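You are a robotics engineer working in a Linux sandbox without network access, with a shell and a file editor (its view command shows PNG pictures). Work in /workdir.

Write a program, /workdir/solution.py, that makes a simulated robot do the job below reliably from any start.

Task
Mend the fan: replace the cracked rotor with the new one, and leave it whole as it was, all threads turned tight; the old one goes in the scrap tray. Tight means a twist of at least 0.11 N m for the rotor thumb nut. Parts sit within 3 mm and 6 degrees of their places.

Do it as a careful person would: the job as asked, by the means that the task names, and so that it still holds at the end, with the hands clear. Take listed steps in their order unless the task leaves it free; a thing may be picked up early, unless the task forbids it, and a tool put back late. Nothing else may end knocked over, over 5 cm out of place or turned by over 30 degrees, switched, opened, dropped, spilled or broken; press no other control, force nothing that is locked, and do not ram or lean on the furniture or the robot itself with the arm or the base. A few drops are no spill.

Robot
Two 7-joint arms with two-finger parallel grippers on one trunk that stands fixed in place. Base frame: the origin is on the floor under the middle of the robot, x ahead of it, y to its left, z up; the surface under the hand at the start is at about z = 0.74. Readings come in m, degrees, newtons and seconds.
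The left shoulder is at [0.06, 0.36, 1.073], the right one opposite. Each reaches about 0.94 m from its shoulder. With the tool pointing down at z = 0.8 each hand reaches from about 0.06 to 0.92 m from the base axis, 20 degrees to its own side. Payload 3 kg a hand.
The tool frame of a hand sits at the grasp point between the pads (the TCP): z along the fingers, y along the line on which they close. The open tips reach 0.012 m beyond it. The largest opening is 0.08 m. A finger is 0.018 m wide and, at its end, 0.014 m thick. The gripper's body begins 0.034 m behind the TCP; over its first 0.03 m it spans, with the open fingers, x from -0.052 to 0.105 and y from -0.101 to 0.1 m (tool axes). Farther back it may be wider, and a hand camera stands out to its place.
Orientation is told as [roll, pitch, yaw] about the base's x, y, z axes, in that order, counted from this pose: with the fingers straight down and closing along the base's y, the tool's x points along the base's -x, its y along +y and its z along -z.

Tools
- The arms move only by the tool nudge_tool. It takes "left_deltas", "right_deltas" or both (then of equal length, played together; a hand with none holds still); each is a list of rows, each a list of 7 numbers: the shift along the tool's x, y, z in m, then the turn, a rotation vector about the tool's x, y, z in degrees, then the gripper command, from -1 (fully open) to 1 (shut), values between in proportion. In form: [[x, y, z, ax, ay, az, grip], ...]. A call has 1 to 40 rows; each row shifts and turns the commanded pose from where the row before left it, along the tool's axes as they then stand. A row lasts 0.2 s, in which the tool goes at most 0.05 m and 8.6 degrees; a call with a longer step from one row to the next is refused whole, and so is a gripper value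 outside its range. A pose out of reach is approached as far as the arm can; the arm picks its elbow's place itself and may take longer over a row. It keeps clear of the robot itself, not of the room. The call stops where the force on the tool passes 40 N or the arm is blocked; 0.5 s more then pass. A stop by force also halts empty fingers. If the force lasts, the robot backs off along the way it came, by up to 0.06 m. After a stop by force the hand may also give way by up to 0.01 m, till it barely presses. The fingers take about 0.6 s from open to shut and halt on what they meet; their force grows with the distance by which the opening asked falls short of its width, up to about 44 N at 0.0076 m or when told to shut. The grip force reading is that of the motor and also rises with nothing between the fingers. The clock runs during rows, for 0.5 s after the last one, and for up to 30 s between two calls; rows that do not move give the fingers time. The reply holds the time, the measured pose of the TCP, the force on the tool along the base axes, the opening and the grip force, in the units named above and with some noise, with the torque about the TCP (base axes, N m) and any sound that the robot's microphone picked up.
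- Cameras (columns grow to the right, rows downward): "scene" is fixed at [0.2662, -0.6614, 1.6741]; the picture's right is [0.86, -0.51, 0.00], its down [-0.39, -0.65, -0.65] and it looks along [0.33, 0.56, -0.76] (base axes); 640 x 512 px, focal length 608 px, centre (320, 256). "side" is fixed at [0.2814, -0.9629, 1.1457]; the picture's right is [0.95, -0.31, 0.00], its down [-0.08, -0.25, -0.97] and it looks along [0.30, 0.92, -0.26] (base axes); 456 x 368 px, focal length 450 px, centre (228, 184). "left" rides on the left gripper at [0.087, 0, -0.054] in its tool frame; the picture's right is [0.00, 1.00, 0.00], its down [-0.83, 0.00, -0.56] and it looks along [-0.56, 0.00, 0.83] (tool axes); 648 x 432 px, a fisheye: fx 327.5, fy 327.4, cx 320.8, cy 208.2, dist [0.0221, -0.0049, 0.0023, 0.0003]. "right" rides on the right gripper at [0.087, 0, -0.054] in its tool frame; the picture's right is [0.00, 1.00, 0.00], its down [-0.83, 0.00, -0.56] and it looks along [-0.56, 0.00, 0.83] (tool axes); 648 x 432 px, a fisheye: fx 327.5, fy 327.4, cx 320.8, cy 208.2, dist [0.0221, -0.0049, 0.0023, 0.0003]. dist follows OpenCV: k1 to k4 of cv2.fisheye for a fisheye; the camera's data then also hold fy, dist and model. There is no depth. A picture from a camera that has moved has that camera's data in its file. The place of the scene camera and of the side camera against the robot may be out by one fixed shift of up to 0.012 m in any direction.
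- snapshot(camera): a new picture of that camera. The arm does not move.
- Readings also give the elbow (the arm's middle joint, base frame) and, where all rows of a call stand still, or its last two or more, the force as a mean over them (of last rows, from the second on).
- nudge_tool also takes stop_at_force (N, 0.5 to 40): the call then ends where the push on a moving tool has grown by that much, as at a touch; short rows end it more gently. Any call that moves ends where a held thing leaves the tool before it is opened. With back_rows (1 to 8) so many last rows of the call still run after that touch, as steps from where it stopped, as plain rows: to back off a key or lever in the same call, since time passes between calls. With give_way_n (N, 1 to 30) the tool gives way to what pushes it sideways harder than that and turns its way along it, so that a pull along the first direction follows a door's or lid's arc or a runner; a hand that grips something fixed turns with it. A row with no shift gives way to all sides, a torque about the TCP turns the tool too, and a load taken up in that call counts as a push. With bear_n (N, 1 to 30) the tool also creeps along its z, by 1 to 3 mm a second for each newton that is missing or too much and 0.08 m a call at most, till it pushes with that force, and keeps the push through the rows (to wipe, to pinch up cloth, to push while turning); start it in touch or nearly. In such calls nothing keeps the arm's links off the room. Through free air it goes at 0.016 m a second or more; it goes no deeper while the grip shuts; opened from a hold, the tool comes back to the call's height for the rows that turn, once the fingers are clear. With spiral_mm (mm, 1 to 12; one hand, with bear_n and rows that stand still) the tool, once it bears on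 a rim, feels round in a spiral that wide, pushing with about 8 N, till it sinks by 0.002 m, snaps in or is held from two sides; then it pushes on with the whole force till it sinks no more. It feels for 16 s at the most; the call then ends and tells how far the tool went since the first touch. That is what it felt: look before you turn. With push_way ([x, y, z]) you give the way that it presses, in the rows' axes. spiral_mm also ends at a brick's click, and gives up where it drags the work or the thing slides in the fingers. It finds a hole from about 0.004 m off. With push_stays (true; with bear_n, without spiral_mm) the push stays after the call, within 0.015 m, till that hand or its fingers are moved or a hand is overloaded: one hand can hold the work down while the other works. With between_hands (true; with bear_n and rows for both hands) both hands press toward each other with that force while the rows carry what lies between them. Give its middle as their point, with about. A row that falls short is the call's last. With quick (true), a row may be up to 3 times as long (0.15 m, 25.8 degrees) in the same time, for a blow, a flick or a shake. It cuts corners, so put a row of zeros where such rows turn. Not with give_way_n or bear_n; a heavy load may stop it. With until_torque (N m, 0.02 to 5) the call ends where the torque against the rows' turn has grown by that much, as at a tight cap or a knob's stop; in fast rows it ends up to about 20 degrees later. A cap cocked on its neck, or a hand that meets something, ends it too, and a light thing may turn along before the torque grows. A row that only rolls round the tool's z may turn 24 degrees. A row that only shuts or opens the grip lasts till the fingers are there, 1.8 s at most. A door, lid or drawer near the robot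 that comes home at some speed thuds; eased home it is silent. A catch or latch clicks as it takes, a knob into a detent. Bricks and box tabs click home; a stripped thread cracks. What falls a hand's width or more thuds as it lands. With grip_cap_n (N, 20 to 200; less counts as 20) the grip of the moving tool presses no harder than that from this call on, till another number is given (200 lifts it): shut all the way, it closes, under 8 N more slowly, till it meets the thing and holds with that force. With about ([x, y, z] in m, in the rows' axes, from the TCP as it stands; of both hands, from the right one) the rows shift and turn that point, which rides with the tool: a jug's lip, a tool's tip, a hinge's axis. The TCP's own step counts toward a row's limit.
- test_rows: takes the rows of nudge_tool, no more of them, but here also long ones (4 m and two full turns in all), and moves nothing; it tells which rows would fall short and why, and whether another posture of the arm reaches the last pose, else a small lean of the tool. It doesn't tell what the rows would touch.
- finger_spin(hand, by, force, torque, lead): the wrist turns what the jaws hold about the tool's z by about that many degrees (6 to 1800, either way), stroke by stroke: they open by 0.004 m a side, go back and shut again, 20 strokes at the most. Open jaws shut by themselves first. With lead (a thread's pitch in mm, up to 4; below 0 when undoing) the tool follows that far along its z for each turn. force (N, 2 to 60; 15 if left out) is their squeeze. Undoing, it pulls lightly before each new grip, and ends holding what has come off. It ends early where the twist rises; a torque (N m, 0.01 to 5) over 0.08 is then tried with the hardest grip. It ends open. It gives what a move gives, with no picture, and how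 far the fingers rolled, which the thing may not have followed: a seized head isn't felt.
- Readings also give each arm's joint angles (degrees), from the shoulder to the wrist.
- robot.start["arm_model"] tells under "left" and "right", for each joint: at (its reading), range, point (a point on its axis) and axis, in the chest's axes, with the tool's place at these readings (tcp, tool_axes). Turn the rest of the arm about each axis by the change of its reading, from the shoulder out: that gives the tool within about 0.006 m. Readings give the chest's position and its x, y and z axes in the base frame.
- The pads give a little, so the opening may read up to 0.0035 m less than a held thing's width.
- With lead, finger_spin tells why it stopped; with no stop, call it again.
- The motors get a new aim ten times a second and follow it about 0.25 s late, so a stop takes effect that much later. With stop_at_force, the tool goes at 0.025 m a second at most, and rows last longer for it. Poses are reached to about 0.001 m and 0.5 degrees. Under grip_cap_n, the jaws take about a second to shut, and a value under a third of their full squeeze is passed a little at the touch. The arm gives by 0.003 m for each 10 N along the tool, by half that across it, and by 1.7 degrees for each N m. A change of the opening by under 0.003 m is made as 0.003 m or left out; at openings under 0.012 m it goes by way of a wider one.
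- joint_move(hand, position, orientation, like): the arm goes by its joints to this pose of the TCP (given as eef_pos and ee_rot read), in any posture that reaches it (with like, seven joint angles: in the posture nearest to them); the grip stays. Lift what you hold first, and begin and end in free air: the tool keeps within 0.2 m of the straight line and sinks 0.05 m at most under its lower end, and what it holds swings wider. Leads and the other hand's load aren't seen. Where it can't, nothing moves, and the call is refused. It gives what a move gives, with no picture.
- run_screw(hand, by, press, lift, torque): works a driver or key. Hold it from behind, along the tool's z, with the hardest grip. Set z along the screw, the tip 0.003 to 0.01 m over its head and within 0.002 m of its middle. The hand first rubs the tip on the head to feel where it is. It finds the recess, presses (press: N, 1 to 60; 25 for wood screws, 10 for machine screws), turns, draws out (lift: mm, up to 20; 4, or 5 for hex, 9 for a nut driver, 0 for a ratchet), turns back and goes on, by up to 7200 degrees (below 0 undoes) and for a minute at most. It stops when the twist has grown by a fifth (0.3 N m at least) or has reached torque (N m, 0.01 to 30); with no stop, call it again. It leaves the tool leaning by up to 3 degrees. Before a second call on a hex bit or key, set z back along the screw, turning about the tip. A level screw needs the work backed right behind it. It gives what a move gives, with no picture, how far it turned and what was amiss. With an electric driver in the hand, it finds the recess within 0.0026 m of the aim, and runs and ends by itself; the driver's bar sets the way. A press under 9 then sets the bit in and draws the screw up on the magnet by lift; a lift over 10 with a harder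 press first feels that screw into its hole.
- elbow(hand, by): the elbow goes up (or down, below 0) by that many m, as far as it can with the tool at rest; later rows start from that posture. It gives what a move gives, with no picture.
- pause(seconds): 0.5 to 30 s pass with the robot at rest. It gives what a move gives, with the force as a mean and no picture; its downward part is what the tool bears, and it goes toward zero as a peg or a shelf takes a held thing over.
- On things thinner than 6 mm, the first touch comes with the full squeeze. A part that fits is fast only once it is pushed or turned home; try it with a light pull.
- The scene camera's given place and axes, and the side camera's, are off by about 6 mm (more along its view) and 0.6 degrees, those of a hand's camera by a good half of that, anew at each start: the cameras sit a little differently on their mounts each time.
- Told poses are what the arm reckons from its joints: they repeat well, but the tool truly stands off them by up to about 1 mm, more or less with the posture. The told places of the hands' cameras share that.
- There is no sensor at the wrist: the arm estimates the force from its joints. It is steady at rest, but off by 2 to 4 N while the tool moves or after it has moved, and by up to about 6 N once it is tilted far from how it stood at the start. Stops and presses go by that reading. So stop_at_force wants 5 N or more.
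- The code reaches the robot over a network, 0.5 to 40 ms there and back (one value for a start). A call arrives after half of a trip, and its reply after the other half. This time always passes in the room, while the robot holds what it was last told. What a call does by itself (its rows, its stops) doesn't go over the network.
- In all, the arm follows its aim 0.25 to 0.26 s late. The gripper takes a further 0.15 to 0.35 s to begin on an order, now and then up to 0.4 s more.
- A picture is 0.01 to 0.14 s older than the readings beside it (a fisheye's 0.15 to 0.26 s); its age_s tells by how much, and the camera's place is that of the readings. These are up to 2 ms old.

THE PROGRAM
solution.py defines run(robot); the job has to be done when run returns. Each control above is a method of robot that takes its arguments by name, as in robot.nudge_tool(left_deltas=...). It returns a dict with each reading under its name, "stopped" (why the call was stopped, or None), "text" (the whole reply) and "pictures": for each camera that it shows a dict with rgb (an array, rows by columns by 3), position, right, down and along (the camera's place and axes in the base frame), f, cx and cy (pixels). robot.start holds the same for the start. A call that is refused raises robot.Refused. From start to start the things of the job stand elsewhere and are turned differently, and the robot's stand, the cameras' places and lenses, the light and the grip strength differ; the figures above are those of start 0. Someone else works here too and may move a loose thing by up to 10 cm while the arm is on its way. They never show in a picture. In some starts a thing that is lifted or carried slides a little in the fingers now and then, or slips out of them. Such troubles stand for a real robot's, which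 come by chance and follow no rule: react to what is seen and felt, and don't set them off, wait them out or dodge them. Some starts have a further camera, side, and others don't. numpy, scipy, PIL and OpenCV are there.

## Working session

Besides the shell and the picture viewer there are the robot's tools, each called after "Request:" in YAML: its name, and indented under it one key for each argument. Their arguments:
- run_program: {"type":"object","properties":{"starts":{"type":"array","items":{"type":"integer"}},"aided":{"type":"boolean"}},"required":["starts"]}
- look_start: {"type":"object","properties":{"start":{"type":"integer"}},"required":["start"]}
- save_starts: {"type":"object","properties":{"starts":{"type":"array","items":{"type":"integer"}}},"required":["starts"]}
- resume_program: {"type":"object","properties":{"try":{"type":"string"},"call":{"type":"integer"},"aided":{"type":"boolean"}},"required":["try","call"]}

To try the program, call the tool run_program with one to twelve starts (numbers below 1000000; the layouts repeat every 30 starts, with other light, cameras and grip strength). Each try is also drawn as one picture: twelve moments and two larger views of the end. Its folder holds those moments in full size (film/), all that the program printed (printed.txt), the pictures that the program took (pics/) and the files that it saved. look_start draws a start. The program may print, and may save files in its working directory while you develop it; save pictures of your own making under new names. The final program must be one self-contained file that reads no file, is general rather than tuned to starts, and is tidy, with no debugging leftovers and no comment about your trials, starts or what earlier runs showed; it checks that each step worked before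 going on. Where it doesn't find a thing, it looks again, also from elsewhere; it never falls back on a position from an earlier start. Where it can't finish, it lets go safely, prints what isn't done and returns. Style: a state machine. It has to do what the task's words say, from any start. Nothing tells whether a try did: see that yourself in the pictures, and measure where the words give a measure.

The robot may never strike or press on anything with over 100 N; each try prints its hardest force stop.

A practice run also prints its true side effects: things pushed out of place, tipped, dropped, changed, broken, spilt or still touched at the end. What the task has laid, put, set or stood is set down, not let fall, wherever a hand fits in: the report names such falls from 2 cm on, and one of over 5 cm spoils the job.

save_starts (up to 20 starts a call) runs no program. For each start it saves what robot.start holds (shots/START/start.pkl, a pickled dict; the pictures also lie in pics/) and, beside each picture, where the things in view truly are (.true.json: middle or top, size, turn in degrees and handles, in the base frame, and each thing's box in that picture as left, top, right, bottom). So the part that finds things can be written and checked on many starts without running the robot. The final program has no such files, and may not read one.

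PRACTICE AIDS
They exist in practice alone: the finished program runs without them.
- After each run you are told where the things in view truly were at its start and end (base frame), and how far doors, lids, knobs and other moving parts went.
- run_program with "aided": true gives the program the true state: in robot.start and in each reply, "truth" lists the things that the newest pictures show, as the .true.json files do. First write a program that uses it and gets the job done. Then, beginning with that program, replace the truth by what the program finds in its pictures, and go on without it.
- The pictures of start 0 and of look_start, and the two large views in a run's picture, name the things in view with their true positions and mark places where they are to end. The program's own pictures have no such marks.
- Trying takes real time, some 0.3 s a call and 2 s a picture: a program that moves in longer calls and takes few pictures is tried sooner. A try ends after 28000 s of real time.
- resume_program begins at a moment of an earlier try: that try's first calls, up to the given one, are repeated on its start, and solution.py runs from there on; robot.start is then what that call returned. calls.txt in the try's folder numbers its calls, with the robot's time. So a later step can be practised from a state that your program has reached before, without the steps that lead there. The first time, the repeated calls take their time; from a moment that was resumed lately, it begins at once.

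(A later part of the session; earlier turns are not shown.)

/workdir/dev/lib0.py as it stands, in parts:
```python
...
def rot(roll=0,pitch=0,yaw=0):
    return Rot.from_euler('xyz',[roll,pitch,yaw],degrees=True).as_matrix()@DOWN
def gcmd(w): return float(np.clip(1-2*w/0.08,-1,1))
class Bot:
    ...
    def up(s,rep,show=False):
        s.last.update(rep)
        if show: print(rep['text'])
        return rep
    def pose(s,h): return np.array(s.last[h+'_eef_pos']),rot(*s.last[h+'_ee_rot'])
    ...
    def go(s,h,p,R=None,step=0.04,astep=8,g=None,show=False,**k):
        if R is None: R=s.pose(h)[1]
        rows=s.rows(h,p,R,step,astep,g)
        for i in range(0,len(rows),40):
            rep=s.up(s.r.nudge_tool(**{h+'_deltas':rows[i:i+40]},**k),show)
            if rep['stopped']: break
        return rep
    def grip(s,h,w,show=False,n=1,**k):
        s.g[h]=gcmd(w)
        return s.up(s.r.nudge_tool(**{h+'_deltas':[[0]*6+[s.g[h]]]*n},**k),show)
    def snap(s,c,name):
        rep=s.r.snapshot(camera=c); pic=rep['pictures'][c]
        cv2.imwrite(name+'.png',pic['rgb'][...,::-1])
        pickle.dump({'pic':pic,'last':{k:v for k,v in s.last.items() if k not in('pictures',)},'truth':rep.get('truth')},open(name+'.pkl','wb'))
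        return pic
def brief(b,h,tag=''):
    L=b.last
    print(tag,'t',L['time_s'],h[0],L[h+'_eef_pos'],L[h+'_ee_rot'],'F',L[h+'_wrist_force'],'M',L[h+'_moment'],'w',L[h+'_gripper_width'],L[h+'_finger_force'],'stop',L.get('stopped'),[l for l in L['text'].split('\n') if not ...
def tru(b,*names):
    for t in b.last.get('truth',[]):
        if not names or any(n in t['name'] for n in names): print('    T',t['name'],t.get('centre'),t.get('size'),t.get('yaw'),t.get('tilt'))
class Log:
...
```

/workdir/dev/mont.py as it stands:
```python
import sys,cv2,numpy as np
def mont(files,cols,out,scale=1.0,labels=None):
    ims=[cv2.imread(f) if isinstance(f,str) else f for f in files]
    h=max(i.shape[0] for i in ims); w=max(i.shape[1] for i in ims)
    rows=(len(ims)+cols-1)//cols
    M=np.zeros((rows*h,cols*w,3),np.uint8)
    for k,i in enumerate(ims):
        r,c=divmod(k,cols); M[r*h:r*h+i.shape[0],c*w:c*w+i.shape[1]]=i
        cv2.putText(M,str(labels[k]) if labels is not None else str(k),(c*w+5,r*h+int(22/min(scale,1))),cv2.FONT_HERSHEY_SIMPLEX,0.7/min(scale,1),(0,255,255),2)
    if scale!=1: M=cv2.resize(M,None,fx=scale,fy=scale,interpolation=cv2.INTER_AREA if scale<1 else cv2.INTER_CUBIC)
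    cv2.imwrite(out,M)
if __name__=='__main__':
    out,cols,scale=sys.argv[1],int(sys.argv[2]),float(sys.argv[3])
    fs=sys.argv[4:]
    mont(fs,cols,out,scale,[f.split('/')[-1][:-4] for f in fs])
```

View /workdir/dev/m.png

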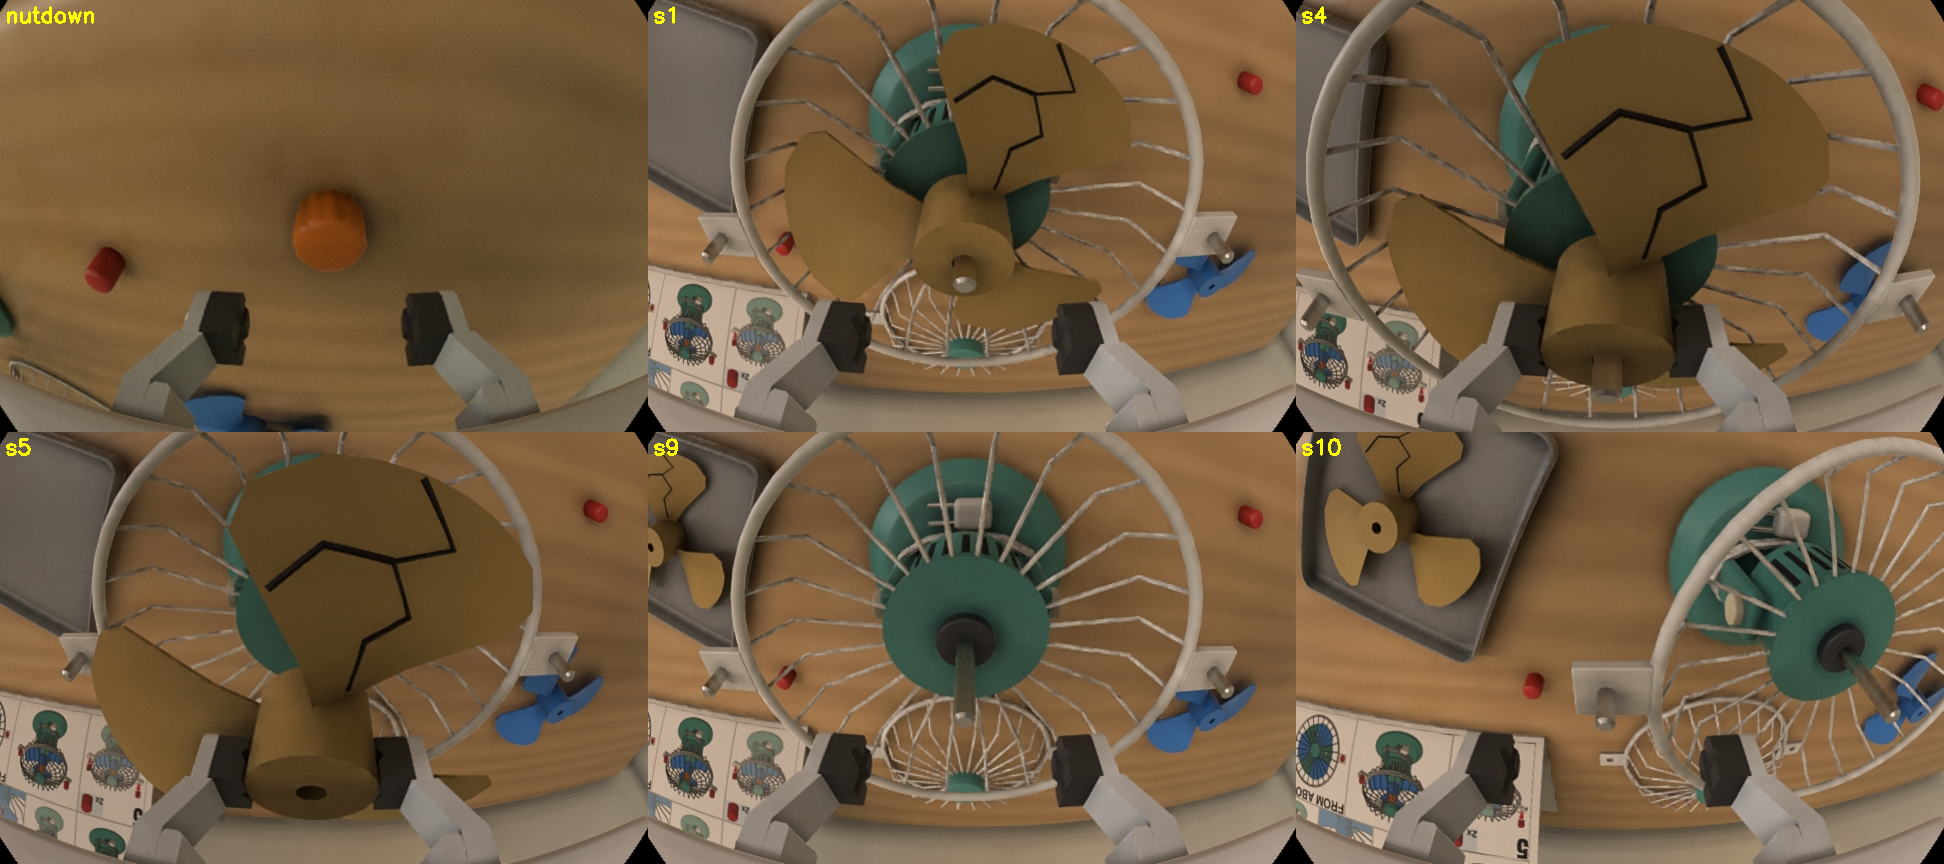

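```bash
cd /workdir; tail -1 runs/009_start0/calls.txt; cat >> dev/lib0.py <<'E'
def fine(b,h,p,R=None,n=3,tol=0.0004):
    for i in range(n):
        b.go(h,p,R,step=0.02)
        if np.linalg.norm(b.pose(h)[0]-p)<tol: break
E
cat > dev/e8.py <<'E'
def run(robot):
    robot=Log(robot); b=Bot(robot); h='left'; o='right'
    P=np.array
    b.go(h,[0.6807,0.3411,0.9],rot(),g=gcmd(0.054)); fine(b,h,P([0.6807,0.3411,0.80]),rot()); b.snap(h,'r0')
    b.go(h,[0.6807,0.3411,0.773],rot(),stop_at_force=6); b.grip(h,0); b.snap(h,'r1')
    b.go(h,[0.6807,0.3411,1.0]); b.go(h,[0.51,0.05,1.0]); fine(b,h,P([0.5115,0.05,0.945]),rot()); b.snap(h,'r2'); tru(b,'new')
    b.go(h,[0.5115,0.05,0.89],stop_at_force=6,step=0.004); b.snap(h,'r3'); tru(b,'new')
    b.up(robot.nudge_tool(left_deltas=[[0]*6+[1]]*8,bear_n=8,spiral_mm=4)); tru(b,'new'); b.snap(h,'r4')
    b.go(h,[0.51,0.05,0.885],stop_at_force=6,step=0.004);tru(b,'new')
    b.grip(h,0.054); b.go(h,[0.51,0.05,0.93]); b.snap(h,'r5'); tru(b,'new')
    b.go(h,[0.51,0.05,1.0],rot());b.go(h,[0.42,0.42,1.0],rot());fine(b,h,P([0.42,0.421,0.79]),rot())
    b.go(h,[0.42,0.421,0.757],rot()); b.grip(h,0); b.snap(h,'r6')
    b.go(h,[0.42,0.42,1.0],rot()); b.go(h,[0.51,0.05,1.0],rot());fine(b,h,P([0.51,0.05,0.93]),rot()); b.snap(h,'r7'); tru(b,'nut')
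    b.go(h,[0.51,0.05,0.905],stop_at_force=5,step=0.002); tru(b,'nut');b.snap(h,'r8')
    for i in range(4):
        r=b.up(robot.finger_spin(hand=h,by=720,lead=1.25,torque=0.16)); tru(b,'nut','new','table')
        if 'stopped' in r['text']: break
    b.snap(h,'r9')
E
cat dev/lib0.py dev/e8.py > solution.py
```

```text
131 346.5 s nudge_tool
```

Request:
resume_program:
  try: "009_start0"
  call: 131
  aided: true

```text
start 0: the program ran to its end; ended at 568 s after 42 calls; force stops 0; side effects: none; picture: runs/010_start0/film.png
truly, at the start (base frame, m): new rotor middle [0.675, 0.338, 0.757], turned -151.0 degrees; fan guard middle [0.51, 0.05, 0.912], turned -90.0 degrees; rotor thumb nut middle [0.51, 0.05, 0.904], turned -90.0 degrees; guard clip middle [0.51, 0.168, 0.897], turned -90.0 degrees; guard clip middle [0.51, -0.068, 0.897], turned -90.0 degrees; cracked rotor middle [0.51, 0.043, 0.877], turned -90.0 degrees; tfan scrap top [0.465, -0.232, 0.744], turned -119.0 degrees; table fan middle [0.51, 0.05, 0.823], turned -90.0 degrees
truly, at the end (base frame, m): new rotor middle [0.504, 0.046, 0.877], turned -151.0 degrees; fan guard middle [0.754, 0.047, 0.769], turned -90.0 degrees; rotor thumb nut middle [0.51, 0.05, 0.904], turned 35.0 degrees; guard clip middle [0.45, 0.3, 0.75], turned -90.0 degrees; guard clip middle [0.63, -0.141, 0.75], turned -90.0 degrees; cracked rotor middle [0.464, -0.238, 0.761], turned -84.0 degrees; tfan scrap top [0.465, -0.232, 0.744], turned -119.0 degrees; table fan middle [0.51, 0.05, 0.823], turned -90.0 degrees; scrap tray middle [0.465, -0.232, 0.751], turned -119.0 degrees; leaflet middle [0.798, -0.358, 0.873], turned -93.0 degrees
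    T new rotor [0.505, 0.046, 0.929] [0.151, 0.162, 0.034] -151.0 0
    T new rotor [0.505, 0.046, 0.92] [0.151, 0.162, 0.034] -151.0 0
    T new rotor [0.504, 0.046, 0.877] [0.151, 0.162, 0.034] -151.0 1
    T new rotor [0.504, 0.046, 0.877] [0.151, 0.162, 0.034] -151.0 0
    T new rotor [0.504, 0.046, 0.877] [0.151, 0.162, 0.034] -151.0 0
    T rotor thumb nut [0.509, 0.05, 0.924] [0.028, 0.028, 0.02] -95.0 0
    T rotor thumb nut [0.51, 0.049, 0.914] [0.028, 0.028, 0.02] -95.0 0
    T new rotor [0.504, 0.046, 0.877] [0.151, 0.162, 0.034] -151.0 0
    T rotor thumb nut [0.51, 0.05, 0.91] [0.028, 0.028, 0.02] -105.0 0
    T table fan [0.51, 0.05, 0.823] [0.26, 0.208, 0.166] -90.0 0
    T new rotor [0.504, 0.046, 0.877] [0.151, 0.162, 0.034] -151.0 0
    T rotor thumb nut [0.51, 0.05, 0.908] [0.028, 0.028, 0.02] -107.0 0
    T table fan [0.51, 0.05, 0.823] [0.26, 0.208, 0.166] -90.0 0
    T new rotor [0.504, 0.046, 0.877] [0.151, 0.162, 0.034] -151.0 0
    T rotor thumb nut [0.51, 0.05, 0.905] [0.028, 0.028, 0.02] -109.0 0
    T table fan [0.51, 0.05, 0.823] [0.26, 0.208, 0.166] -90.0 0
    T new rotor [0.504, 0.046, 0.877] [0.151, 0.162, 0.034] -151.0 0
    T rotor thumb nut [0.51, 0.05, 0.904] [0.028, 0.028, 0.02] 35.0 0
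    T table fan [0.51, 0.05, 0.823] [0.26, 0.208, 0.166] -90.0 0
```

```bash
cd /workdir/runs/010_start0; grep -v snapshot log.txt | grep -A4 -E 'stop_at|bear|spin' | cut -c1-250; python3 ../../dev/mont.py ../../dev/m.png 3 0.9 r1.png r2.png r5.png r7.png r8.png r9.png
```

```text
6 nudge_tool {'left_deltas': (1, [0.0002, 0.001, 0.0265, 0.2003, -0.2998, -0.1005], -0.35), 'stop_at_force': 6}
    t 352.9 l [0.6802, 0.3417, 0.7729] [0.0, -0.1, -0.1] F [0.1, -0.2, 0.5] M [0.04, 0.08, -0.02] w 0.054 0.0
7 nudge_tool {'left_deltas': (1, [0.0, 0.0, 0.0, 0.0, 0.0, 0.0], 1.0)}
    t 354.5 l [0.6801, 0.3417, 0.7729] [0.0, -0.1, -0.1] F [0.1, -0.3, 0.5] M [0.05, 0.07, -0.02] w 0.0372 44.0
9 nudge_tool {'left_deltas': (6, [-0.001, -0.0006, -0.2271, 0.0, 0.0, 0.0], 1.0)}
--
14 nudge_tool {'left_deltas': (14, [-0.0003, 0.0002, 0.0548, 0.0, 0.0, 0.0], 1.0), 'stop_at_force': 6}
    t 361.7 l [0.5106, 0.0502, 0.9357] [-0.1, 0.0, -0.1] F [0.1, 0.3, 0.6] M [0.04, 0.13, 0.1] w 0.0372 43.9
    ! stopped in row 4 (left hand): the force on the tool changed by as much as was asked; the commanded pose now lies on the row's line, as far along as the tool got
16 nudge_tool {'left_deltas': (8, [0, 0, 0, 0, 0, 0], 1), 'bear_n': 8, 'spiral_mm': 4}
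    t 373.2 l [0.51, 0.05, 0.893] [0.1, -0.5, 0.4] F [2.8, 2.8, -1.4] M [0.0, 0.15, -0.02] w 0.0372 44.2
    ! the left tool went since the first touch: [-0.0007, -0.0003, 0.0001]
    ! stopped in row 8 (left hand): it sank and bears again, or is held from two sides; the commanded pose is now the measured one
18 nudge_tool {'left_deltas': (3, [0.0001, -0.0, 0.008, 0.0, 0.0, 0.0], 1.0), 'stop_at_force': 6}
    t 374.2 l [0.5102, 0.0499, 0.8929] [0.1, -0.6, 0.3] F [1.4, 1.0, -0.3] M [-0.03, 0.15, -0.02] w 0.0372 44.0
    ! stopped in row 2 (left hand): the force on the tool changed by as much as was asked; the commanded pose now lies on the row's line, as far along as the tool got
19 nudge_tool {'left_deltas': (1, [0.0, 0.0, 0.0, 0.0, 0.0, 0.0], -0.35)}
    t 375.4 l [0.5097, 0.0496, 0.8927] [0.1, -0.6, 0.3] F [0.7, 0.2, 0.3] M [-0.04, 0.14, -0.01] w 0.0542 0.0
--
36 nudge_tool {'left_deltas': (13, [-0.0008, -0.0004, 0.0253, 0.0, 0.0, 0.0], 1.0), 'stop_at_force': 5}
    t 395.3 l [0.5101, 0.05, 0.9203] [0.1, 0.2, -0.1] F [0.5, -0.1, 2.5] M [0.03, 0.07, 0.09] w 0.027 44.0
    ! stopped in row 7 (left hand): the force on the tool changed by as much as was asked; the commanded pose now lies on the row's line, as far along as the tool got
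38 finger_spin {'hand': 'left', 'by': 720, 'lead': 1.25, 'torque': 0.16}
    t 438.2 l [0.5108, 0.0505, 0.9184] [-0.6, -0.3, 179.9] F [0.2, -0.6, 0.5] M [0.09, 0.04, 0.14] w 0.0427 0.1
    ! fingers rolled: 720.0
    ! strokes: 5
39 finger_spin {'hand': 'left', 'by': 720, 'lead': 1.25, 'torque': 0.16}
    t 490.1 l [0.5114, 0.0503, 0.9151] [-1.4, -0.6, 179.6] F [0.2, -0.7, 0.0] M [0.05, 0.2, 0.19] w 0.0416 0.0
    ! fingers rolled: 720.0
    ! strokes: 5
40 finger_spin {'hand': 'left', 'by': 720, 'lead': 1.25, 'torque': 0.16}
    t 542.1 l [0.5108, 0.0502, 0.9128] [-2.1, -0.3, 179.1] F [-0.6, -0.6, 0.2] M [0.05, 0.03, -0.01] w 0.0415 0.1
    ! fingers rolled: 720.0
    ! strokes: 5
41 finger_spin {'hand': 'left', 'by': 720, 'lead': 1.25, 'torque': 0.16}
    t 568.2 l [0.5108, 0.0503, 0.9119] [-1.6, 0.4, -160.7] F [0.0, -0.4, 0.2] M [0.01, 0.04, 0.09] w 0.0415 0.1
    ! fingers rolled: 214.0
    ! strokes: 3
    ! stopped: the twist at the wrist rose to the torque asked for
```

View /workdir/dev/m.png

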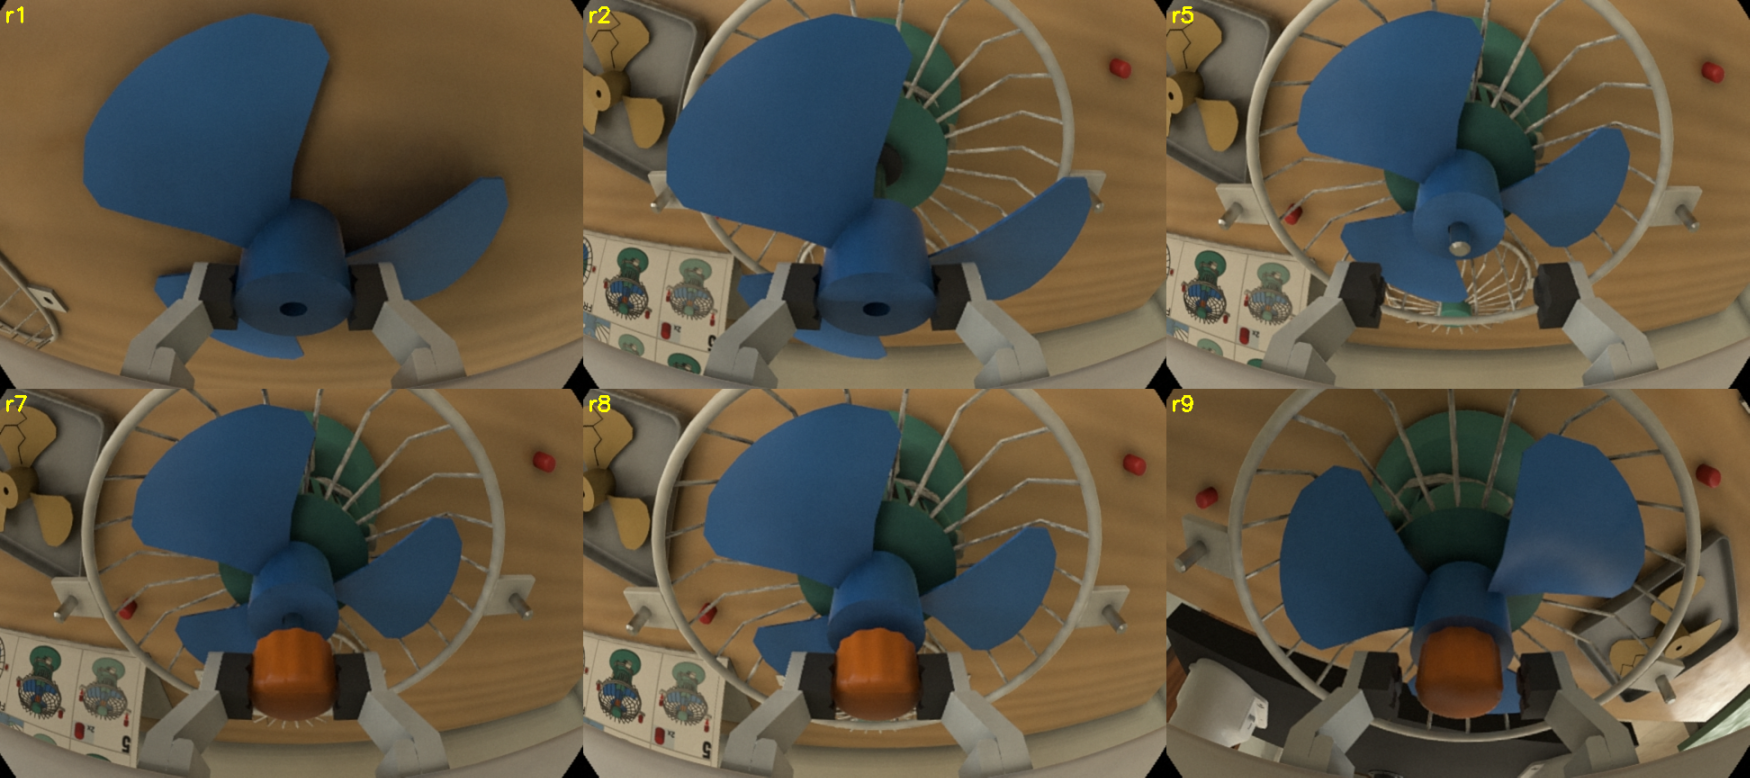

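```bash
cd /workdir; tail -2 runs/010_start0/calls.txt; cat > dev/e9.py <<'E'
def run(robot):
    robot=Log(robot); b=Bot(robot); h='left'; o='right'
    P=np.array
    fine(b,h,P([0.51,0.05,0.911]),rot(0,0,-160))
    print(b.last["left joints allow a turn about the tool's z of"])
    b.grip(h,0)
    def m(tag):
        r=b.up(robot.pause(seconds=1.5)); T={t['name']:t for t in r['truth']}
        print(tag,r['left_ee_rot'][2],r['left_moment'],[(k[:5],T[k]['yaw']) for k in('rotor thumb nut','table fan','new rotor') if k in T],[l for l in r['text'].split('\n') if 'heard' in l])
    m('0')
    for i in range(24):
        r=b.up(robot.nudge_tool(left_deltas=[[0,0,0,0,0,4,1]])); 
        if 'heard' in r['text']: print([l for l in r['text'].split('\n') if 'heard' in l])
        m(i)
E
cat dev/lib0.py dev/e9.py > solution.py
```

```text
172 568.2 s finger_spin
173 568.2 s snapshot
```

Request:
resume_program:
  try: "010_start0"
  call: 173
  aided: true

```text
start 0: the program ran to its end; ended at 639 s after 51 calls; force stops 0; side effects: tfan nut is still touched; picture: runs/011_start0/film.png
truly, at the start (base frame, m): new rotor middle [0.675, 0.338, 0.757], turned -151.0 degrees; fan guard middle [0.51, 0.05, 0.912], turned -90.0 degrees; rotor thumb nut middle [0.51, 0.05, 0.904], turned -90.0 degrees; guard clip middle [0.51, 0.168, 0.897], turned -90.0 degrees; guard clip middle [0.51, -0.068, 0.897], turned -90.0 degrees; cracked rotor middle [0.51, 0.043, 0.877], turned -90.0 degrees; tfan scrap top [0.465, -0.232, 0.744], turned -119.0 degrees; table fan middle [0.51, 0.05, 0.823], turned -90.0 degrees
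truly, at the end (base frame, m): new rotor middle [0.505, 0.054, 0.877], turned 126.0 degrees; fan guard middle [0.754, 0.047, 0.769], turned -90.0 degrees; rotor thumb nut middle [0.51, 0.049, 0.904], turned -56.0 degrees; guard clip middle [0.45, 0.3, 0.75], turned -90.0 degrees; guard clip middle [0.63, -0.141, 0.75], turned -90.0 degrees; cracked rotor middle [0.464, -0.238, 0.761], turned -84.0 degrees; tfan scrap top [0.465, -0.232, 0.744], turned -119.0 degrees; table fan middle [0.51, 0.049, 0.823], turned -173.0 degrees; scrap tray middle [0.465, -0.232, 0.751], turned -119.0 degrees; leaflet middle [0.798, -0.358, 0.873], turned -93.0 degrees
[120.0, -240.0]
0 -160.3 [-0.14, 0.03, 0.12] [('rotor', 35.0), ('table', -90.0), ('new r', -151.0)] []
0 -164.1 [-0.06, 0.12, 0.14] [('rotor', 32.0), ('table', -90.0), ('new r', -151.0)] []
1 -167.9 [-0.03, 0.18, 0.18] [('rotor', 28.0), ('table', -90.0), ('new r', -151.0)] []
2 -172.0 [0.17, -0.02, 0.21] [('rotor', 26.0), ('table', -91.0), ('new r', -153.0)] []
3 -175.6 [0.36, -0.01, 0.32] [('rotor', 23.0), ('table', -95.0), ('new r', -156.0)] []
4 -179.7 [-0.18, 0.1, 0.31] [('rotor', 20.0), ('table', -98.0), ('new r', -159.0)] []
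5 176.1 [0.04, 0.0, 0.34] [('rotor', 16.0), ('table', -102.0), ('new r', -163.0)] []
6 172.3 [-0.09, 0.11, 0.38] [('rotor', 12.0), ('table', -106.0), ('new r', -167.0)] []
7 168.3 [-0.04, 0.13, 0.3] [('rotor', 8.0), ('table', -110.0), ('new r', -171.0)] []
8 164.3 [0.02, 0.06, 0.36] [('rotor', 4.0), ('table', -113.0), ('new r', -174.0)] []
9 160.3 [-0.06, 0.04, 0.27] [('rotor', 0.0), ('table', -117.0), ('new r', -178.0)] []
10 156.6 [-0.05, -0.07, 0.45] [('rotor', -3.0), ('table', -121.0), ('new r', 178.0)] []
11 152.2 [0.05, -0.1, 0.52] [('rotor', -7.0), ('table', -125.0), ('new r', 174.0)] []
12 148.4 [-0.02, -0.01, 0.37] [('rotor', -11.0), ('table', -129.0), ('new r', 170.0)] []
13 144.3 [0.1, 0.1, 0.38] [('rotor', -15.0), ('table', -133.0), ('new r', 167.0)] []
14 140.4 [0.19, 0.09, 0.56] [('rotor', -19.0), ('table', -137.0), ('new r', 163.0)] []
15 135.9 [0.1, 0.01, 0.21] [('rotor', -23.0), ('table', -141.0), ('new r', 158.0)] []
16 131.9 [0.17, 0.03, 0.12] [('rotor', -27.0), ('table', -145.0), ('new r', 154.0)] []
17 127.9 [0.0, -0.17, 0.06] [('rotor', -31.0), ('table', -149.0), ('new r', 150.0)] []
18 123.9 [-0.09, 0.12, 0.12] [('rotor', -35.0), ('table', -153.0), ('new r', 147.0)] []
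19 119.9 [0.06, 0.06, 0.14] [('rotor', -39.0), ('table', -157.0), ('new r', 142.0)] []
20 115.7 [0.0, 0.01, 0.03] [('rotor', -44.0), ('table', -161.0), ('new r', 138.0)] []
21 111.9 [0.11, -0.03, 0.02] [('rotor', -47.0), ('table', -165.0), ('new r', 134.0)] []
22 108.1 [-0.03, 0.13, 0.06] [('rotor', -51.0), ('table', -169.0), ('new r', 131.0)] []
23 103.8 [-0.14, -0.03, 0.13] [('rotor', -56.0), ('table', -173.0), ('new r', 126.0)] []
```

```bash
cd /workdir; cat runs/011_start0/printed.txt
```

```text
[120.0, -240.0]
0 -160.3 [-0.14, 0.03, 0.12] [('rotor', 35.0), ('table', -90.0), ('new r', -151.0)] []
0 -164.1 [-0.06, 0.12, 0.14] [('rotor', 32.0), ('table', -90.0), ('new r', -151.0)] []
1 -167.9 [-0.03, 0.18, 0.18] [('rotor', 28.0), ('table', -90.0), ('new r', -151.0)] []
2 -172.0 [0.17, -0.02, 0.21] [('rotor', 26.0), ('table', -91.0), ('new r', -153.0)] []
3 -175.6 [0.36, -0.01, 0.32] [('rotor', 23.0), ('table', -95.0), ('new r', -156.0)] []
4 -179.7 [-0.18, 0.1, 0.31] [('rotor', 20.0), ('table', -98.0), ('new r', -159.0)] []
5 176.1 [0.04, 0.0, 0.34] [('rotor', 16.0), ('table', -102.0), ('new r', -163.0)] []
6 172.3 [-0.09, 0.11, 0.38] [('rotor', 12.0), ('table', -106.0), ('new r', -167.0)] []
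7 168.3 [-0.04, 0.13, 0.3] [('rotor', 8.0), ('table', -110.0), ('new r', -171.0)] []
8 164.3 [0.02, 0.06, 0.36] [('rotor', 4.0), ('table', -113.0), ('new r', -174.0)] []
9 160.3 [-0.06, 0.04, 0.27] [('rotor', 0.0), ('table', -117.0), ('new r', -178.0)] []
10 156.6 [-0.05, -0.07, 0.45] [('rotor', -3.0), ('table', -121.0), ('new r', 178.0)] []
11 152.2 [0.05, -0.1, 0.52] [('rotor', -7.0), ('table', -125.0), ('new r', 174.0)] []
12 148.4 [-0.02, -0.01, 0.37] [('rotor', -11.0), ('table', -129.0), ('new r', 170.0)] []
13 144.3 [0.1, 0.1, 0.38] [('rotor', -15.0), ('table', -133.0), ('new r', 167.0)] []
14 140.4 [0.19, 0.09, 0.56] [('rotor', -19.0), ('table', -137.0), ('new r', 163.0)] []
15 135.9 [0.1, 0.01, 0.21] [('rotor', -23.0), ('table', -141.0), ('new r', 158.0)] []
16 131.9 [0.17, 0.03, 0.12] [('rotor', -27.0), ('table', -145.0), ('new r', 154.0)] []
17 127.9 [0.0, -0.17, 0.06] [('rotor', -31.0), ('table', -149.0), ('new r', 150.0)] []
18 123.9 [-0.09, 0.12, 0.12] [('rotor', -35.0), ('table', -153.0), ('new r', 147.0)] []
19 119.9 [0.06, 0.06, 0.14] [('rotor', -39.0), ('table', -157.0), ('new r', 142.0)] []
20 115.7 [0.0, 0.01, 0.03] [('rotor', -44.0), ('table', -161.0), ('new r', 138.0)] []
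21 111.9 [0.11, -0.03, 0.02] [('rotor', -47.0), ('table', -165.0), ('new r', 134.0)] []
22 108.1 [-0.03, 0.13, 0.06] [('rotor', -51.0), ('table', -169.0), ('new r', 131.0)] []
23 103.8 [-0.14, -0.03, 0.13] [('rotor', -56.0), ('table', -173.0), ('new r', 126.0)] []
```

```bash
cd /workdir; cat > dev/e10.py <<'E'
def run(robot):
    robot=Log(robot); b=Bot(robot); h='left'; o='right'
    P=np.array
    b.go(h,[0.51,0.05,0.95]); b.go(h,[0.51,0.05,0.95],rot(0,0,-70))
    fine(b,h,P([0.51,0.05,0.911]),rot(0,0,-70))
    def m(tag):
        r=b.up(robot.pause(seconds=0.5)); T={t['name']:t for t in r['truth']}
        print(tag,r['left_ee_rot'][2],r['left_moment'][2],r['left_wrist_force'],[T[k]['yaw'] for k in('rotor thumb nut','table fan','new rotor') if k in T],[l for l in r['text'].split('\n') if 'heard' in l])
    b.snap(h,'x')
    for i in range(5):
        b.up(robot.nudge_tool(left_deltas=[[0,0,0,0,0,-3,b.g[h]]])); m('free-')
    for i in range(5):
        b.up(robot.nudge_tool(left_deltas=[[0,0,0,0,0,3,b.g[h]]])); m('free+')
    b.go(o,[0.51,-0.068,0.95],rot(0,0,90),g=gcmd(0.03)); b.go(o,[0.51,-0.068,0.898],rot(0,0,90),stop_at_force=6); b.grip(o,0); brief(b,o)
    b.grip(h,0)
    m('0')
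    for i in range(16):
        r=b.up(robot.nudge_tool(left_deltas=[[0,0,0,0,0,3,1]])); 
        if 'heard' in r['text'] or r['stopped']: print([l for l in r['text'].split('\n') if 'heard' in l],r['stopped'])
        m(i); print('          ',b.last['right_wrist_force'])
E
cat dev/lib0.py dev/e10.py > solution.py
```

```text
(no output)
```

Request:
resume_program:
  try: "010_start0"
  call: 173
  aided: true

```text
start 0: the program ran to its end; ended at 629 s after 63 calls; force stops 0; side effects: tfan body is still touched; tfan nut is still touched; picture: runs/012_start0/film.png
truly, at the start (base frame, m): new rotor middle [0.675, 0.338, 0.757], turned -151.0 degrees; fan guard middle [0.51, 0.05, 0.912], turned -90.0 degrees; rotor thumb nut middle [0.51, 0.05, 0.904], turned -90.0 degrees; guard clip middle [0.51, 0.168, 0.897], turned -90.0 degrees; guard clip middle [0.51, -0.068, 0.897], turned -90.0 degrees; cracked rotor middle [0.51, 0.043, 0.877], turned -90.0 degrees; tfan scrap top [0.465, -0.232, 0.744], turned -119.0 degrees; table fan middle [0.51, 0.05, 0.823], turned -90.0 degrees
truly, at the end (base frame, m): new rotor middle [0.504, 0.046, 0.877], turned -151.0 degrees; fan guard middle [0.754, 0.047, 0.769], turned -90.0 degrees; rotor thumb nut middle [0.51, 0.05, 0.904], turned 28.0 degrees; guard clip middle [0.45, 0.3, 0.75], turned -90.0 degrees; guard clip middle [0.63, -0.141, 0.75], turned -90.0 degrees; cracked rotor middle [0.464, -0.238, 0.761], turned -84.0 degrees; tfan scrap top [0.465, -0.232, 0.744], turned -119.0 degrees; table fan middle [0.51, 0.05, 0.823], turned -90.0 degrees; scrap tray middle [0.465, -0.232, 0.751], turned -119.0 degrees; leaflet middle [0.798, -0.358, 0.873], turned -93.0 degrees
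free- -67.3 -0.06 [-0.3, 0.6, 1.3] [35.0, -90.0, -151.0] []
free- -64.1 -0.01 [-0.4, 0.9, 1.9] [35.0, -90.0, -151.0] []
free- -61.2 -0.02 [-0.7, 0.2, 2.1] [35.0, -90.0, -151.0] []
free- -58.4 -0.06 [-0.4, 0.3, 1.7] [35.0, -90.0, -151.0] []
free- -55.3 -0.01 [-0.5, -0.4, 0.8] [35.0, -90.0, -151.0] []
free+ -58.0 0.01 [-0.3, 0.0, 0.3] [35.0, -90.0, -151.0] []
free+ -61.1 0.06 [-0.1, 0.6, 0.3] [35.0, -90.0, -151.0] []
free+ -63.8 0.05 [0.0, -0.1, -0.3] [35.0, -90.0, -151.0] []
free+ -67.1 0.1 [1.4, 0.5, -0.3] [35.0, -90.0, -151.0] []
free+ -69.9 0.02 [2.1, 0.5, -0.3] [35.0, -90.0, -151.0] []
 t 598.6 r [0.5102, -0.0681, 0.8982] [0.1, -0.5, 90.2] F [-1.5, 0.7, -1.5] M [-0.24, -0.09, 0.15] w 0.0068 45.2 stop None ['stops so far: 1, the hardest at 40 N']
0 -70.0 0.01 [3.5, 1.7, 0.1] [36.0, -90.0, -151.0] []
0 -72.9 0.25 [0.8, 0.4, -0.4] [32.0, -90.0, -151.0] []
           [-1.1, 1.0, -1.0]
1 -75.7 0.3 [0.8, 0.6, -0.2] [30.0, -90.0, -151.0] []
           [-1.0, 1.1, -1.0]
2 -78.7 0.34 [0.4, 1.2, -0.2] [28.0, -90.0, -151.0] []
           [-1.1, 1.0, -1.0]
3 -81.3 0.46 [0.4, 1.1, 0.3] [28.0, -90.0, -151.0] []
           [-3.2, 1.1, -0.9]
4 -84.1 0.77 [0.9, 0.7, 0.3] [28.0, -90.0, -151.0] []
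           [-4.0, 2.0, -0.7]
5 -87.0 0.6 [-0.2, 0.5, 0.1] [28.0, -90.0, -151.0] []
           [-4.3, 1.9, -0.4]
6 -90.7 0.45 [-0.4, -0.8, 0.6] [28.0, -90.0, -151.0] []
           [-4.4, 2.1, -0.2]
7 -93.7 0.47 [0.4, 1.1, 0.7] [28.0, -90.0, -151.0] []
           [-4.4, 1.7, -0.1]
8 -96.6 0.38 [-0.1, -0.5, 0.9] [28.0, -90.0, -151.0] []
           [-4.3, 1.9, -0.3]
9 -99.5 0.46 [0.6, -1.5, 0.4] [28.0, -90.0, -151.0] []
           [-4.9, 1.9, 0.2]
10 -102.7 0.27 [0.2, -0.2, 0.6] [28.0, -90.0, -151.0] []
           [-4.4, 2.0, -0.7]
11 -105.5 0.22 [0.8, 1.0, 0.0] [28.0, -90.0, -151.0] []
           [-4.5, 1.8, -0.5]
12 -108.7 0.36 [-0.4, -0.1, -0.6] [28.0, -90.0, -151.0] []
           [-4.2, 2.1, -0.7]
13 -111.9 0.02 [-0.2, 0.4, -0.7] [28.0, -90.0, -151.0] []
           [-4.7, 1.7, 0.0]
14 -114.8 0.44 [1.2, 0.3, -0.3] [28.0, -90.0, -151.0] []
           [-4.7, 1.9, -0.5]
15 -117.8 0.3 [0.7, 0.6, -0.2] [28.0, -90.0, -151.0] []
           [-4.6, 2.0, 0.0]
```

```bash
cd /workdir; head -16 runs/012_start0/printed.txt
```

```text
free- -67.3 -0.06 [-0.3, 0.6, 1.3] [35.0, -90.0, -151.0] []
free- -64.1 -0.01 [-0.4, 0.9, 1.9] [35.0, -90.0, -151.0] []
free- -61.2 -0.02 [-0.7, 0.2, 2.1] [35.0, -90.0, -151.0] []
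free- -58.4 -0.06 [-0.4, 0.3, 1.7] [35.0, -90.0, -151.0] []
free- -55.3 -0.01 [-0.5, -0.4, 0.8] [35.0, -90.0, -151.0] []
free+ -58.0 0.01 [-0.3, 0.0, 0.3] [35.0, -90.0, -151.0] []
free+ -61.1 0.06 [-0.1, 0.6, 0.3] [35.0, -90.0, -151.0] []
free+ -63.8 0.05 [0.0, -0.1, -0.3] [35.0, -90.0, -151.0] []
free+ -67.1 0.1 [1.4, 0.5, -0.3] [35.0, -90.0, -151.0] []
free+ -69.9 0.02 [2.1, 0.5, -0.3] [35.0, -90.0, -151.0] []
 t 598.6 r [0.5102, -0.0681, 0.8982] [0.1, -0.5, 90.2] F [-1.5, 0.7, -1.5] M [-0.24, -0.09, 0.15] w 0.0068 45.2 stop None ['stops so far: 1, the hardest at 40 N']
0 -70.0 0.01 [3.5, 1.7, 0.1] [36.0, -90.0, -151.0] []
0 -72.9 0.25 [0.8, 0.4, -0.4] [32.0, -90.0, -151.0] []
           [-1.1, 1.0, -1.0]
1 -75.7 0.3 [0.8, 0.6, -0.2] [30.0, -90.0, -151.0] []
           [-1.0, 1.1, -1.0]
```

```bash
cd /workdir; cat > dev/e11.py <<'E'
def run(robot):
    robot=Log(robot); b=Bot(robot); h='left'; o='right'
    P=np.array
    b.go(h,[0.51,0.05,1.0]); b.go(h,[0.51,0.05,1.0],rot(0,0,-80)); b.go(h,[0.51,0.05,1.0],rot(0,0,0),g=gcmd(0.07))
    b.go(h,[0.754,0.047,0.95],rot()); fine(b,h,P([0.754,0.047,0.84]),rot()); b.snap(h,'g0')
    b.go(h,[0.754,0.047,0.7985],rot(),stop_at_force=6); b.grip(h,0); b.snap(h,'g1')
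    b.go(h,[0.754,0.047,1.0]); b.go(h,[0.51,0.05,1.0]); fine(b,h,P([0.512,0.05,0.965]),rot()); b.snap(h,'g2'); tru(b,'guard')
    b.go(h,[0.512,0.05,0.935],stop_at_force=6,step=0.003); b.snap(h,'g3'); tru(b,'guard','table')
    b.grip(h,0.07); b.go(h,[0.51,0.05,0.98]); b.snap(h,'g4'); tru(b,'guard','table')
    b.go(h,[0.51,0.05,0.98],rot(0,0,-90)); fine(b,h,P([0.51,0.05,0.942]),rot(0,0,-90)); b.grip(h,0)
    b.up(robot.nudge_tool(left_deltas=[[0]*6+[1]]*8,bear_n=20,push_stays=True))
    b.go(o,[0.63,-0.141,1.0],rot(0,0,90),g=gcmd(0.04)); b.go(o,[0.63,-0.141,0.85],rot(0,0,90)); fine(b,o,P([0.63,-0.141,0.79]),rot(0,0,90)); b.go(o,[0.63,-0.141,0.756]); b.grip(o,0)
    b.go(o,[0.63,-0.141,0.97]); b.go(o,[0.51,-0.141,0.97]); fine(b,o,P([0.51,-0.069,0.93]),rot(0,0,90)); b.snap(o,'c0'); tru(b,'clip')
    for i in range(16):
        b.up(robot.nudge_tool(right_deltas=[[0,0,0.002,0,0,0,1]])); brief(b,o)
        if b.last['right_wrist_force'][2]>25: break
    b.snap(o,'c1'); tru(b,'clip','table')
E
cat dev/lib0.py dev/e11.py > solution.py
```

```text
(no output)
```

Request:
resume_program:
  try: "010_start0"
  call: 173
  aided: true

```text
start 0: the program ran to its end; ended at 634 s after 57 calls; force stops 0; side effects: tfan guard is still touched; tfan clip1 is still touched; picture: runs/013_start0/film.png
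truly, at the start (base frame, m): new rotor middle [0.675, 0.338, 0.757], turned -151.0 degrees; fan guard middle [0.51, 0.05, 0.912], turned -90.0 degrees; rotor thumb nut middle [0.51, 0.05, 0.904], turned -90.0 degrees; guard clip middle [0.51, 0.168, 0.897], turned -90.0 degrees; guard clip middle [0.51, -0.068, 0.897], turned -90.0 degrees; cracked rotor middle [0.51, 0.043, 0.877], turned -90.0 degrees; tfan scrap top [0.465, -0.232, 0.744], turned -119.0 degrees; table fan middle [0.51, 0.05, 0.823], turned -90.0 degrees
truly, at the end (base frame, m): new rotor middle [0.504, 0.046, 0.877], turned -151.0 degrees; fan guard middle [0.51, 0.049, 0.912], turned -90.0 degrees; rotor thumb nut middle [0.51, 0.049, 0.904], turned 35.0 degrees; guard clip middle [0.45, 0.3, 0.75], turned -90.0 degrees; guard clip middle [0.511, -0.069, 0.898], turned -91.0 degrees; cracked rotor middle [0.464, -0.238, 0.761], turned -84.0 degrees; tfan scrap top [0.465, -0.232, 0.744], turned -119.0 degrees; table fan middle [0.51, 0.049, 0.823], turned -90.0 degrees; scrap tray middle [0.465, -0.232, 0.751], turned -119.0 degrees; leaflet middle [0.798, -0.358, 0.873], turned -93.0 degrees
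far: 1, the hardest at 40 N']
 t 624.3 r [0.5099, -0.0687, 0.9231] [-0.1, -0.3, 89.9] F [-0.6, 1.7, -3.8] M [-0.17, 0.12, 0.17] w 0.0171 44.2 stop None ['stops so far: 1, the hardest at 40 N']
 t 625.0 r [0.5096, -0.0686, 0.9214] [-0.1, -0.3, 89.9] F [0.2, 0.9, -2.7] M [-0.08, 0.1, 0.14] w 0.0171 43.9 stop None ['stops so far: 1, the hardest at 40 N']
 t 625.8 r [0.5102, -0.0691, 0.9196] [-0.1, -0.3, 89.9] F [0.2, 0.8, -3.3] M [-0.03, 0.07, 0.15] w 0.0171 44.0 stop None ['stops so far: 1, the hardest at 40 N']
 t 626.5 r [0.51, -0.0684, 0.9175] [-0.1, -0.3, 89.9] F [0.2, 0.6, -3.5] M [0.0, 0.16, 0.16] w 0.0171 43.2 stop None ['stops so far: 1, the hardest at 40 N']
 t 627.2 r [0.5108, -0.0692, 0.9157] [-0.1, -0.3, 89.9] F [-0.1, 0.1, -3.7] M [-0.05, 0.07, 0.22] w 0.0171 44.0 stop None ['stops so far: 1, the hardest at 40 N']
 t 627.9 r [0.5103, -0.069, 0.9138] [-0.1, -0.3, 89.9] F [0.5, 0.4, -3.6] M [-0.05, 0.06, 0.25] w 0.0171 43.9 stop None ['stops so far: 1, the hardest at 40 N']
 t 629.3 r [0.5097, -0.0686, 0.9115] [-0.1, -0.3, 89.9] F [0.0, 1.0, -3.4] M [-0.07, -0.05, 0.26] w 0.0171 43.9 stop None ['stops so far: 1, the hardest at 40 N']
 t 630.0 r [0.5095, -0.0687, 0.9097] [-0.1, -0.3, 89.9] F [0.8, 2.6, -3.1] M [-0.15, 0.06, 0.22] w 0.0171 43.9 stop None ['stops so far: 1, the hardest at 40 N']
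 t 630.8 r [0.5096, -0.0685, 0.9077] [-0.1, -0.3, 89.9] F [-0.2, 3.1, -1.8] M [-0.21, -0.12, 0.25] w 0.0171 44.1 stop None ['stops so far: 1, the hardest at 40 N']
 t 631.5 r [0.5097, -0.0686, 0.9058] [-0.1, -0.4, 90.0] F [0.0, 2.6, -1.9] M [-0.21, -0.13, 0.22] w 0.0171 43.6 stop None ['stops so far: 1, the hardest at 40 N']
 t 632.2 r [0.5101, -0.0686, 0.9047] [-0.1, -0.3, 89.9] F [-1.5, 2.0, 2.0] M [-0.24, -0.12, 0.12] w 0.0171 43.8 stop None ['stops so far: 1, the hardest at 40 N']
 t 632.9 r [0.5102, -0.0684, 0.9046] [-0.2, -0.3, 89.9] F [-2.1, 1.4, 6.2] M [-0.2, -0.28, 0.1] w 0.0171 44.5 stop None ['stops so far: 1, the hardest at 40 N']
 t 633.6 r [0.5104, -0.0683, 0.9046] [-0.4, -0.4, 89.9] F [-2.1, 2.0, 10.3] M [-0.18, -0.27, 0.1] w 0.0171 44.1 stop None ['stops so far: 1, the hardest at 40 N']
 t 634.3 r [0.5105, -0.0682, 0.9045] [-0.4, -0.4, 89.9] F [-3.1, 1.2, 13.0] M [-0.19, -0.25, 0.11] w 0.0171 44.6 stop None ['stops so far: 1, the hardest at 40 N']
    T guard clip [0.45, 0.3, 0.75] [0.018, 0.018, 0.02] -90.0 0
    T guard clip [0.511, -0.069, 0.898] [0.018, 0.018, 0.02] -91.0 1
    T table fan [0.51, 0.049, 0.823] [0.26, 0.208, 0.166] -90.0 0
```

```bash
cd /workdir/runs/013_start0; cut -c1-150 printed.txt | head -22; grep -v snapshot log.txt | grep -A2 -E 'stop_at|bear|spin' | cut -c1-200; python3 ../../dev/mont.py ../../dev/m.png 3 0.9 g0.png g2.png g3.png g4.png c0.png c1.png
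```

```text
    T fan guard [0.512, 0.049, 0.935] [0.26, 0.208, 0.058] -90.0 1
    T guard clip [0.45, 0.3, 0.75] [0.018, 0.018, 0.02] -90.0 0
    T guard clip [0.63, -0.141, 0.75] [0.018, 0.018, 0.02] -90.0 0
    T fan guard [0.511, 0.049, 0.927] [0.26, 0.208, 0.058] -90.0 1
    T guard clip [0.45, 0.3, 0.75] [0.018, 0.018, 0.02] -90.0 0
    T guard clip [0.63, -0.141, 0.75] [0.018, 0.018, 0.02] -90.0 0
    T table fan [0.51, 0.05, 0.823] [0.26, 0.208, 0.166] -90.0 0
    T fan guard [0.509, 0.049, 0.912] [0.26, 0.208, 0.058] -90.0 0
    T guard clip [0.45, 0.3, 0.75] [0.018, 0.018, 0.02] -90.0 0
    T guard clip [0.63, -0.141, 0.75] [0.018, 0.018, 0.02] -90.0 0
    T table fan [0.51, 0.05, 0.823] [0.26, 0.208, 0.166] -90.0 0
    T guard clip [0.45, 0.3, 0.75] [0.018, 0.018, 0.02] -90.0 0
    T guard clip [0.51, -0.069, 0.923] [0.018, 0.018, 0.02] -91.0 1
 t 622.9 r [0.5097, -0.0688, 0.9275] [-0.1, -0.3, 89.9] F [-1.2, -1.4, -3.4] M [0.16, -0.07, -0.06] w 0.0171 44.6 stop None ['stops so far: 1, the har
 t 623.6 r [0.5103, -0.0694, 0.9256] [-0.1, -0.3, 89.9] F [-1.8, 0.4, -3.2] M [-0.17, -0.15, 0.01] w 0.0171 43.8 stop None ['stops so far: 1, the hard
 t 624.3 r [0.5099, -0.0687, 0.9231] [-0.1, -0.3, 89.9] F [-0.6, 1.7, -3.8] M [-0.17, 0.12, 0.17] w 0.0171 44.2 stop None ['stops so far: 1, the harde
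 t 625.0 r [0.5096, -0.0686, 0.9214] [-0.1, -0.3, 89.9] F [0.2, 0.9, -2.7] M [-0.08, 0.1, 0.14] w 0.0171 43.9 stop None ['stops so far: 1, the hardest
 t 625.8 r [0.5102, -0.0691, 0.9196] [-0.1, -0.3, 89.9] F [0.2, 0.8, -3.3] M [-0.03, 0.07, 0.15] w 0.0171 44.0 stop None ['stops so far: 1, the hardes
 t 626.5 r [0.51, -0.0684, 0.9175] [-0.1, -0.3, 89.9] F [0.2, 0.6, -3.5] M [0.0, 0.16, 0.16] w 0.0171 43.2 stop None ['stops so far: 1, the hardest at
 t 627.2 r [0.5108, -0.0692, 0.9157] [-0.1, -0.3, 89.9] F [-0.1, 0.1, -3.7] M [-0.05, 0.07, 0.22] w 0.0171 44.0 stop None ['stops so far: 1, the harde
 t 627.9 r [0.5103, -0.069, 0.9138] [-0.1, -0.3, 89.9] F [0.5, 0.4, -3.6] M [-0.05, 0.06, 0.25] w 0.0171 43.9 stop None ['stops so far: 1, the hardest
 t 629.3 r [0.5097, -0.0686, 0.9115] [-0.1, -0.3, 89.9] F [0.0, 1.0, -3.4] M [-0.07, -0.05, 0.26] w 0.0171 43.9 stop None ['stops so far: 1, the harde
9 nudge_tool {'left_deltas': (2, [0.0001, 0.001, 0.0407, 0.0999, -0.1001, 0.0999], -0.75), 'stop_at_force': 6}
    t 583.6 l [0.7543, 0.0473, 0.7985] [-0.1, -0.2, 0.1] F [0.4, 0.5, 0.3] M [0.08, 0.23, 0.08] w 0.0695 0.1
10 nudge_tool {'left_deltas': (1, [0.0, 0.0, 0.0, 0.0, 0.0, 0.0], 1.0)}
--
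18 nudge_tool {'left_deltas': (10, [0.0003, -0.0, 0.0298, 0.0, 0.0, 0.0], 1.0), 'stop_at_force': 6}
    t 594.2 l [0.5126, 0.0496, 0.956] [0.0, 0.4, 0.0] F [0.3, 0.9, -0.2] M [0.03, 0.15, 0.05] w 0.0423 43.7
    ! stopped in row 5 (left hand): the force on the tool changed by as much as was asked; the commanded pose now lies on the row's line, as far along as the tool got
--
27 nudge_tool {'left_deltas': (8, [0, 0, 0, 0, 0, 0], 1), 'bear_n': 20, 'push_stays': True}
    t 604.7 l [0.5104, 0.0497, 0.942] [0.2, -0.1, -89.9] F [-5.1, 3.1, 20.2] M [0.2, 0.2, 0.13] w 0.0423 44.1
28 nudge_tool {'right_deltas': (12, [-0.1831, 0.0305, 0.0007, -0.3927, -0.0782, -89.9002], 0.0)}
```

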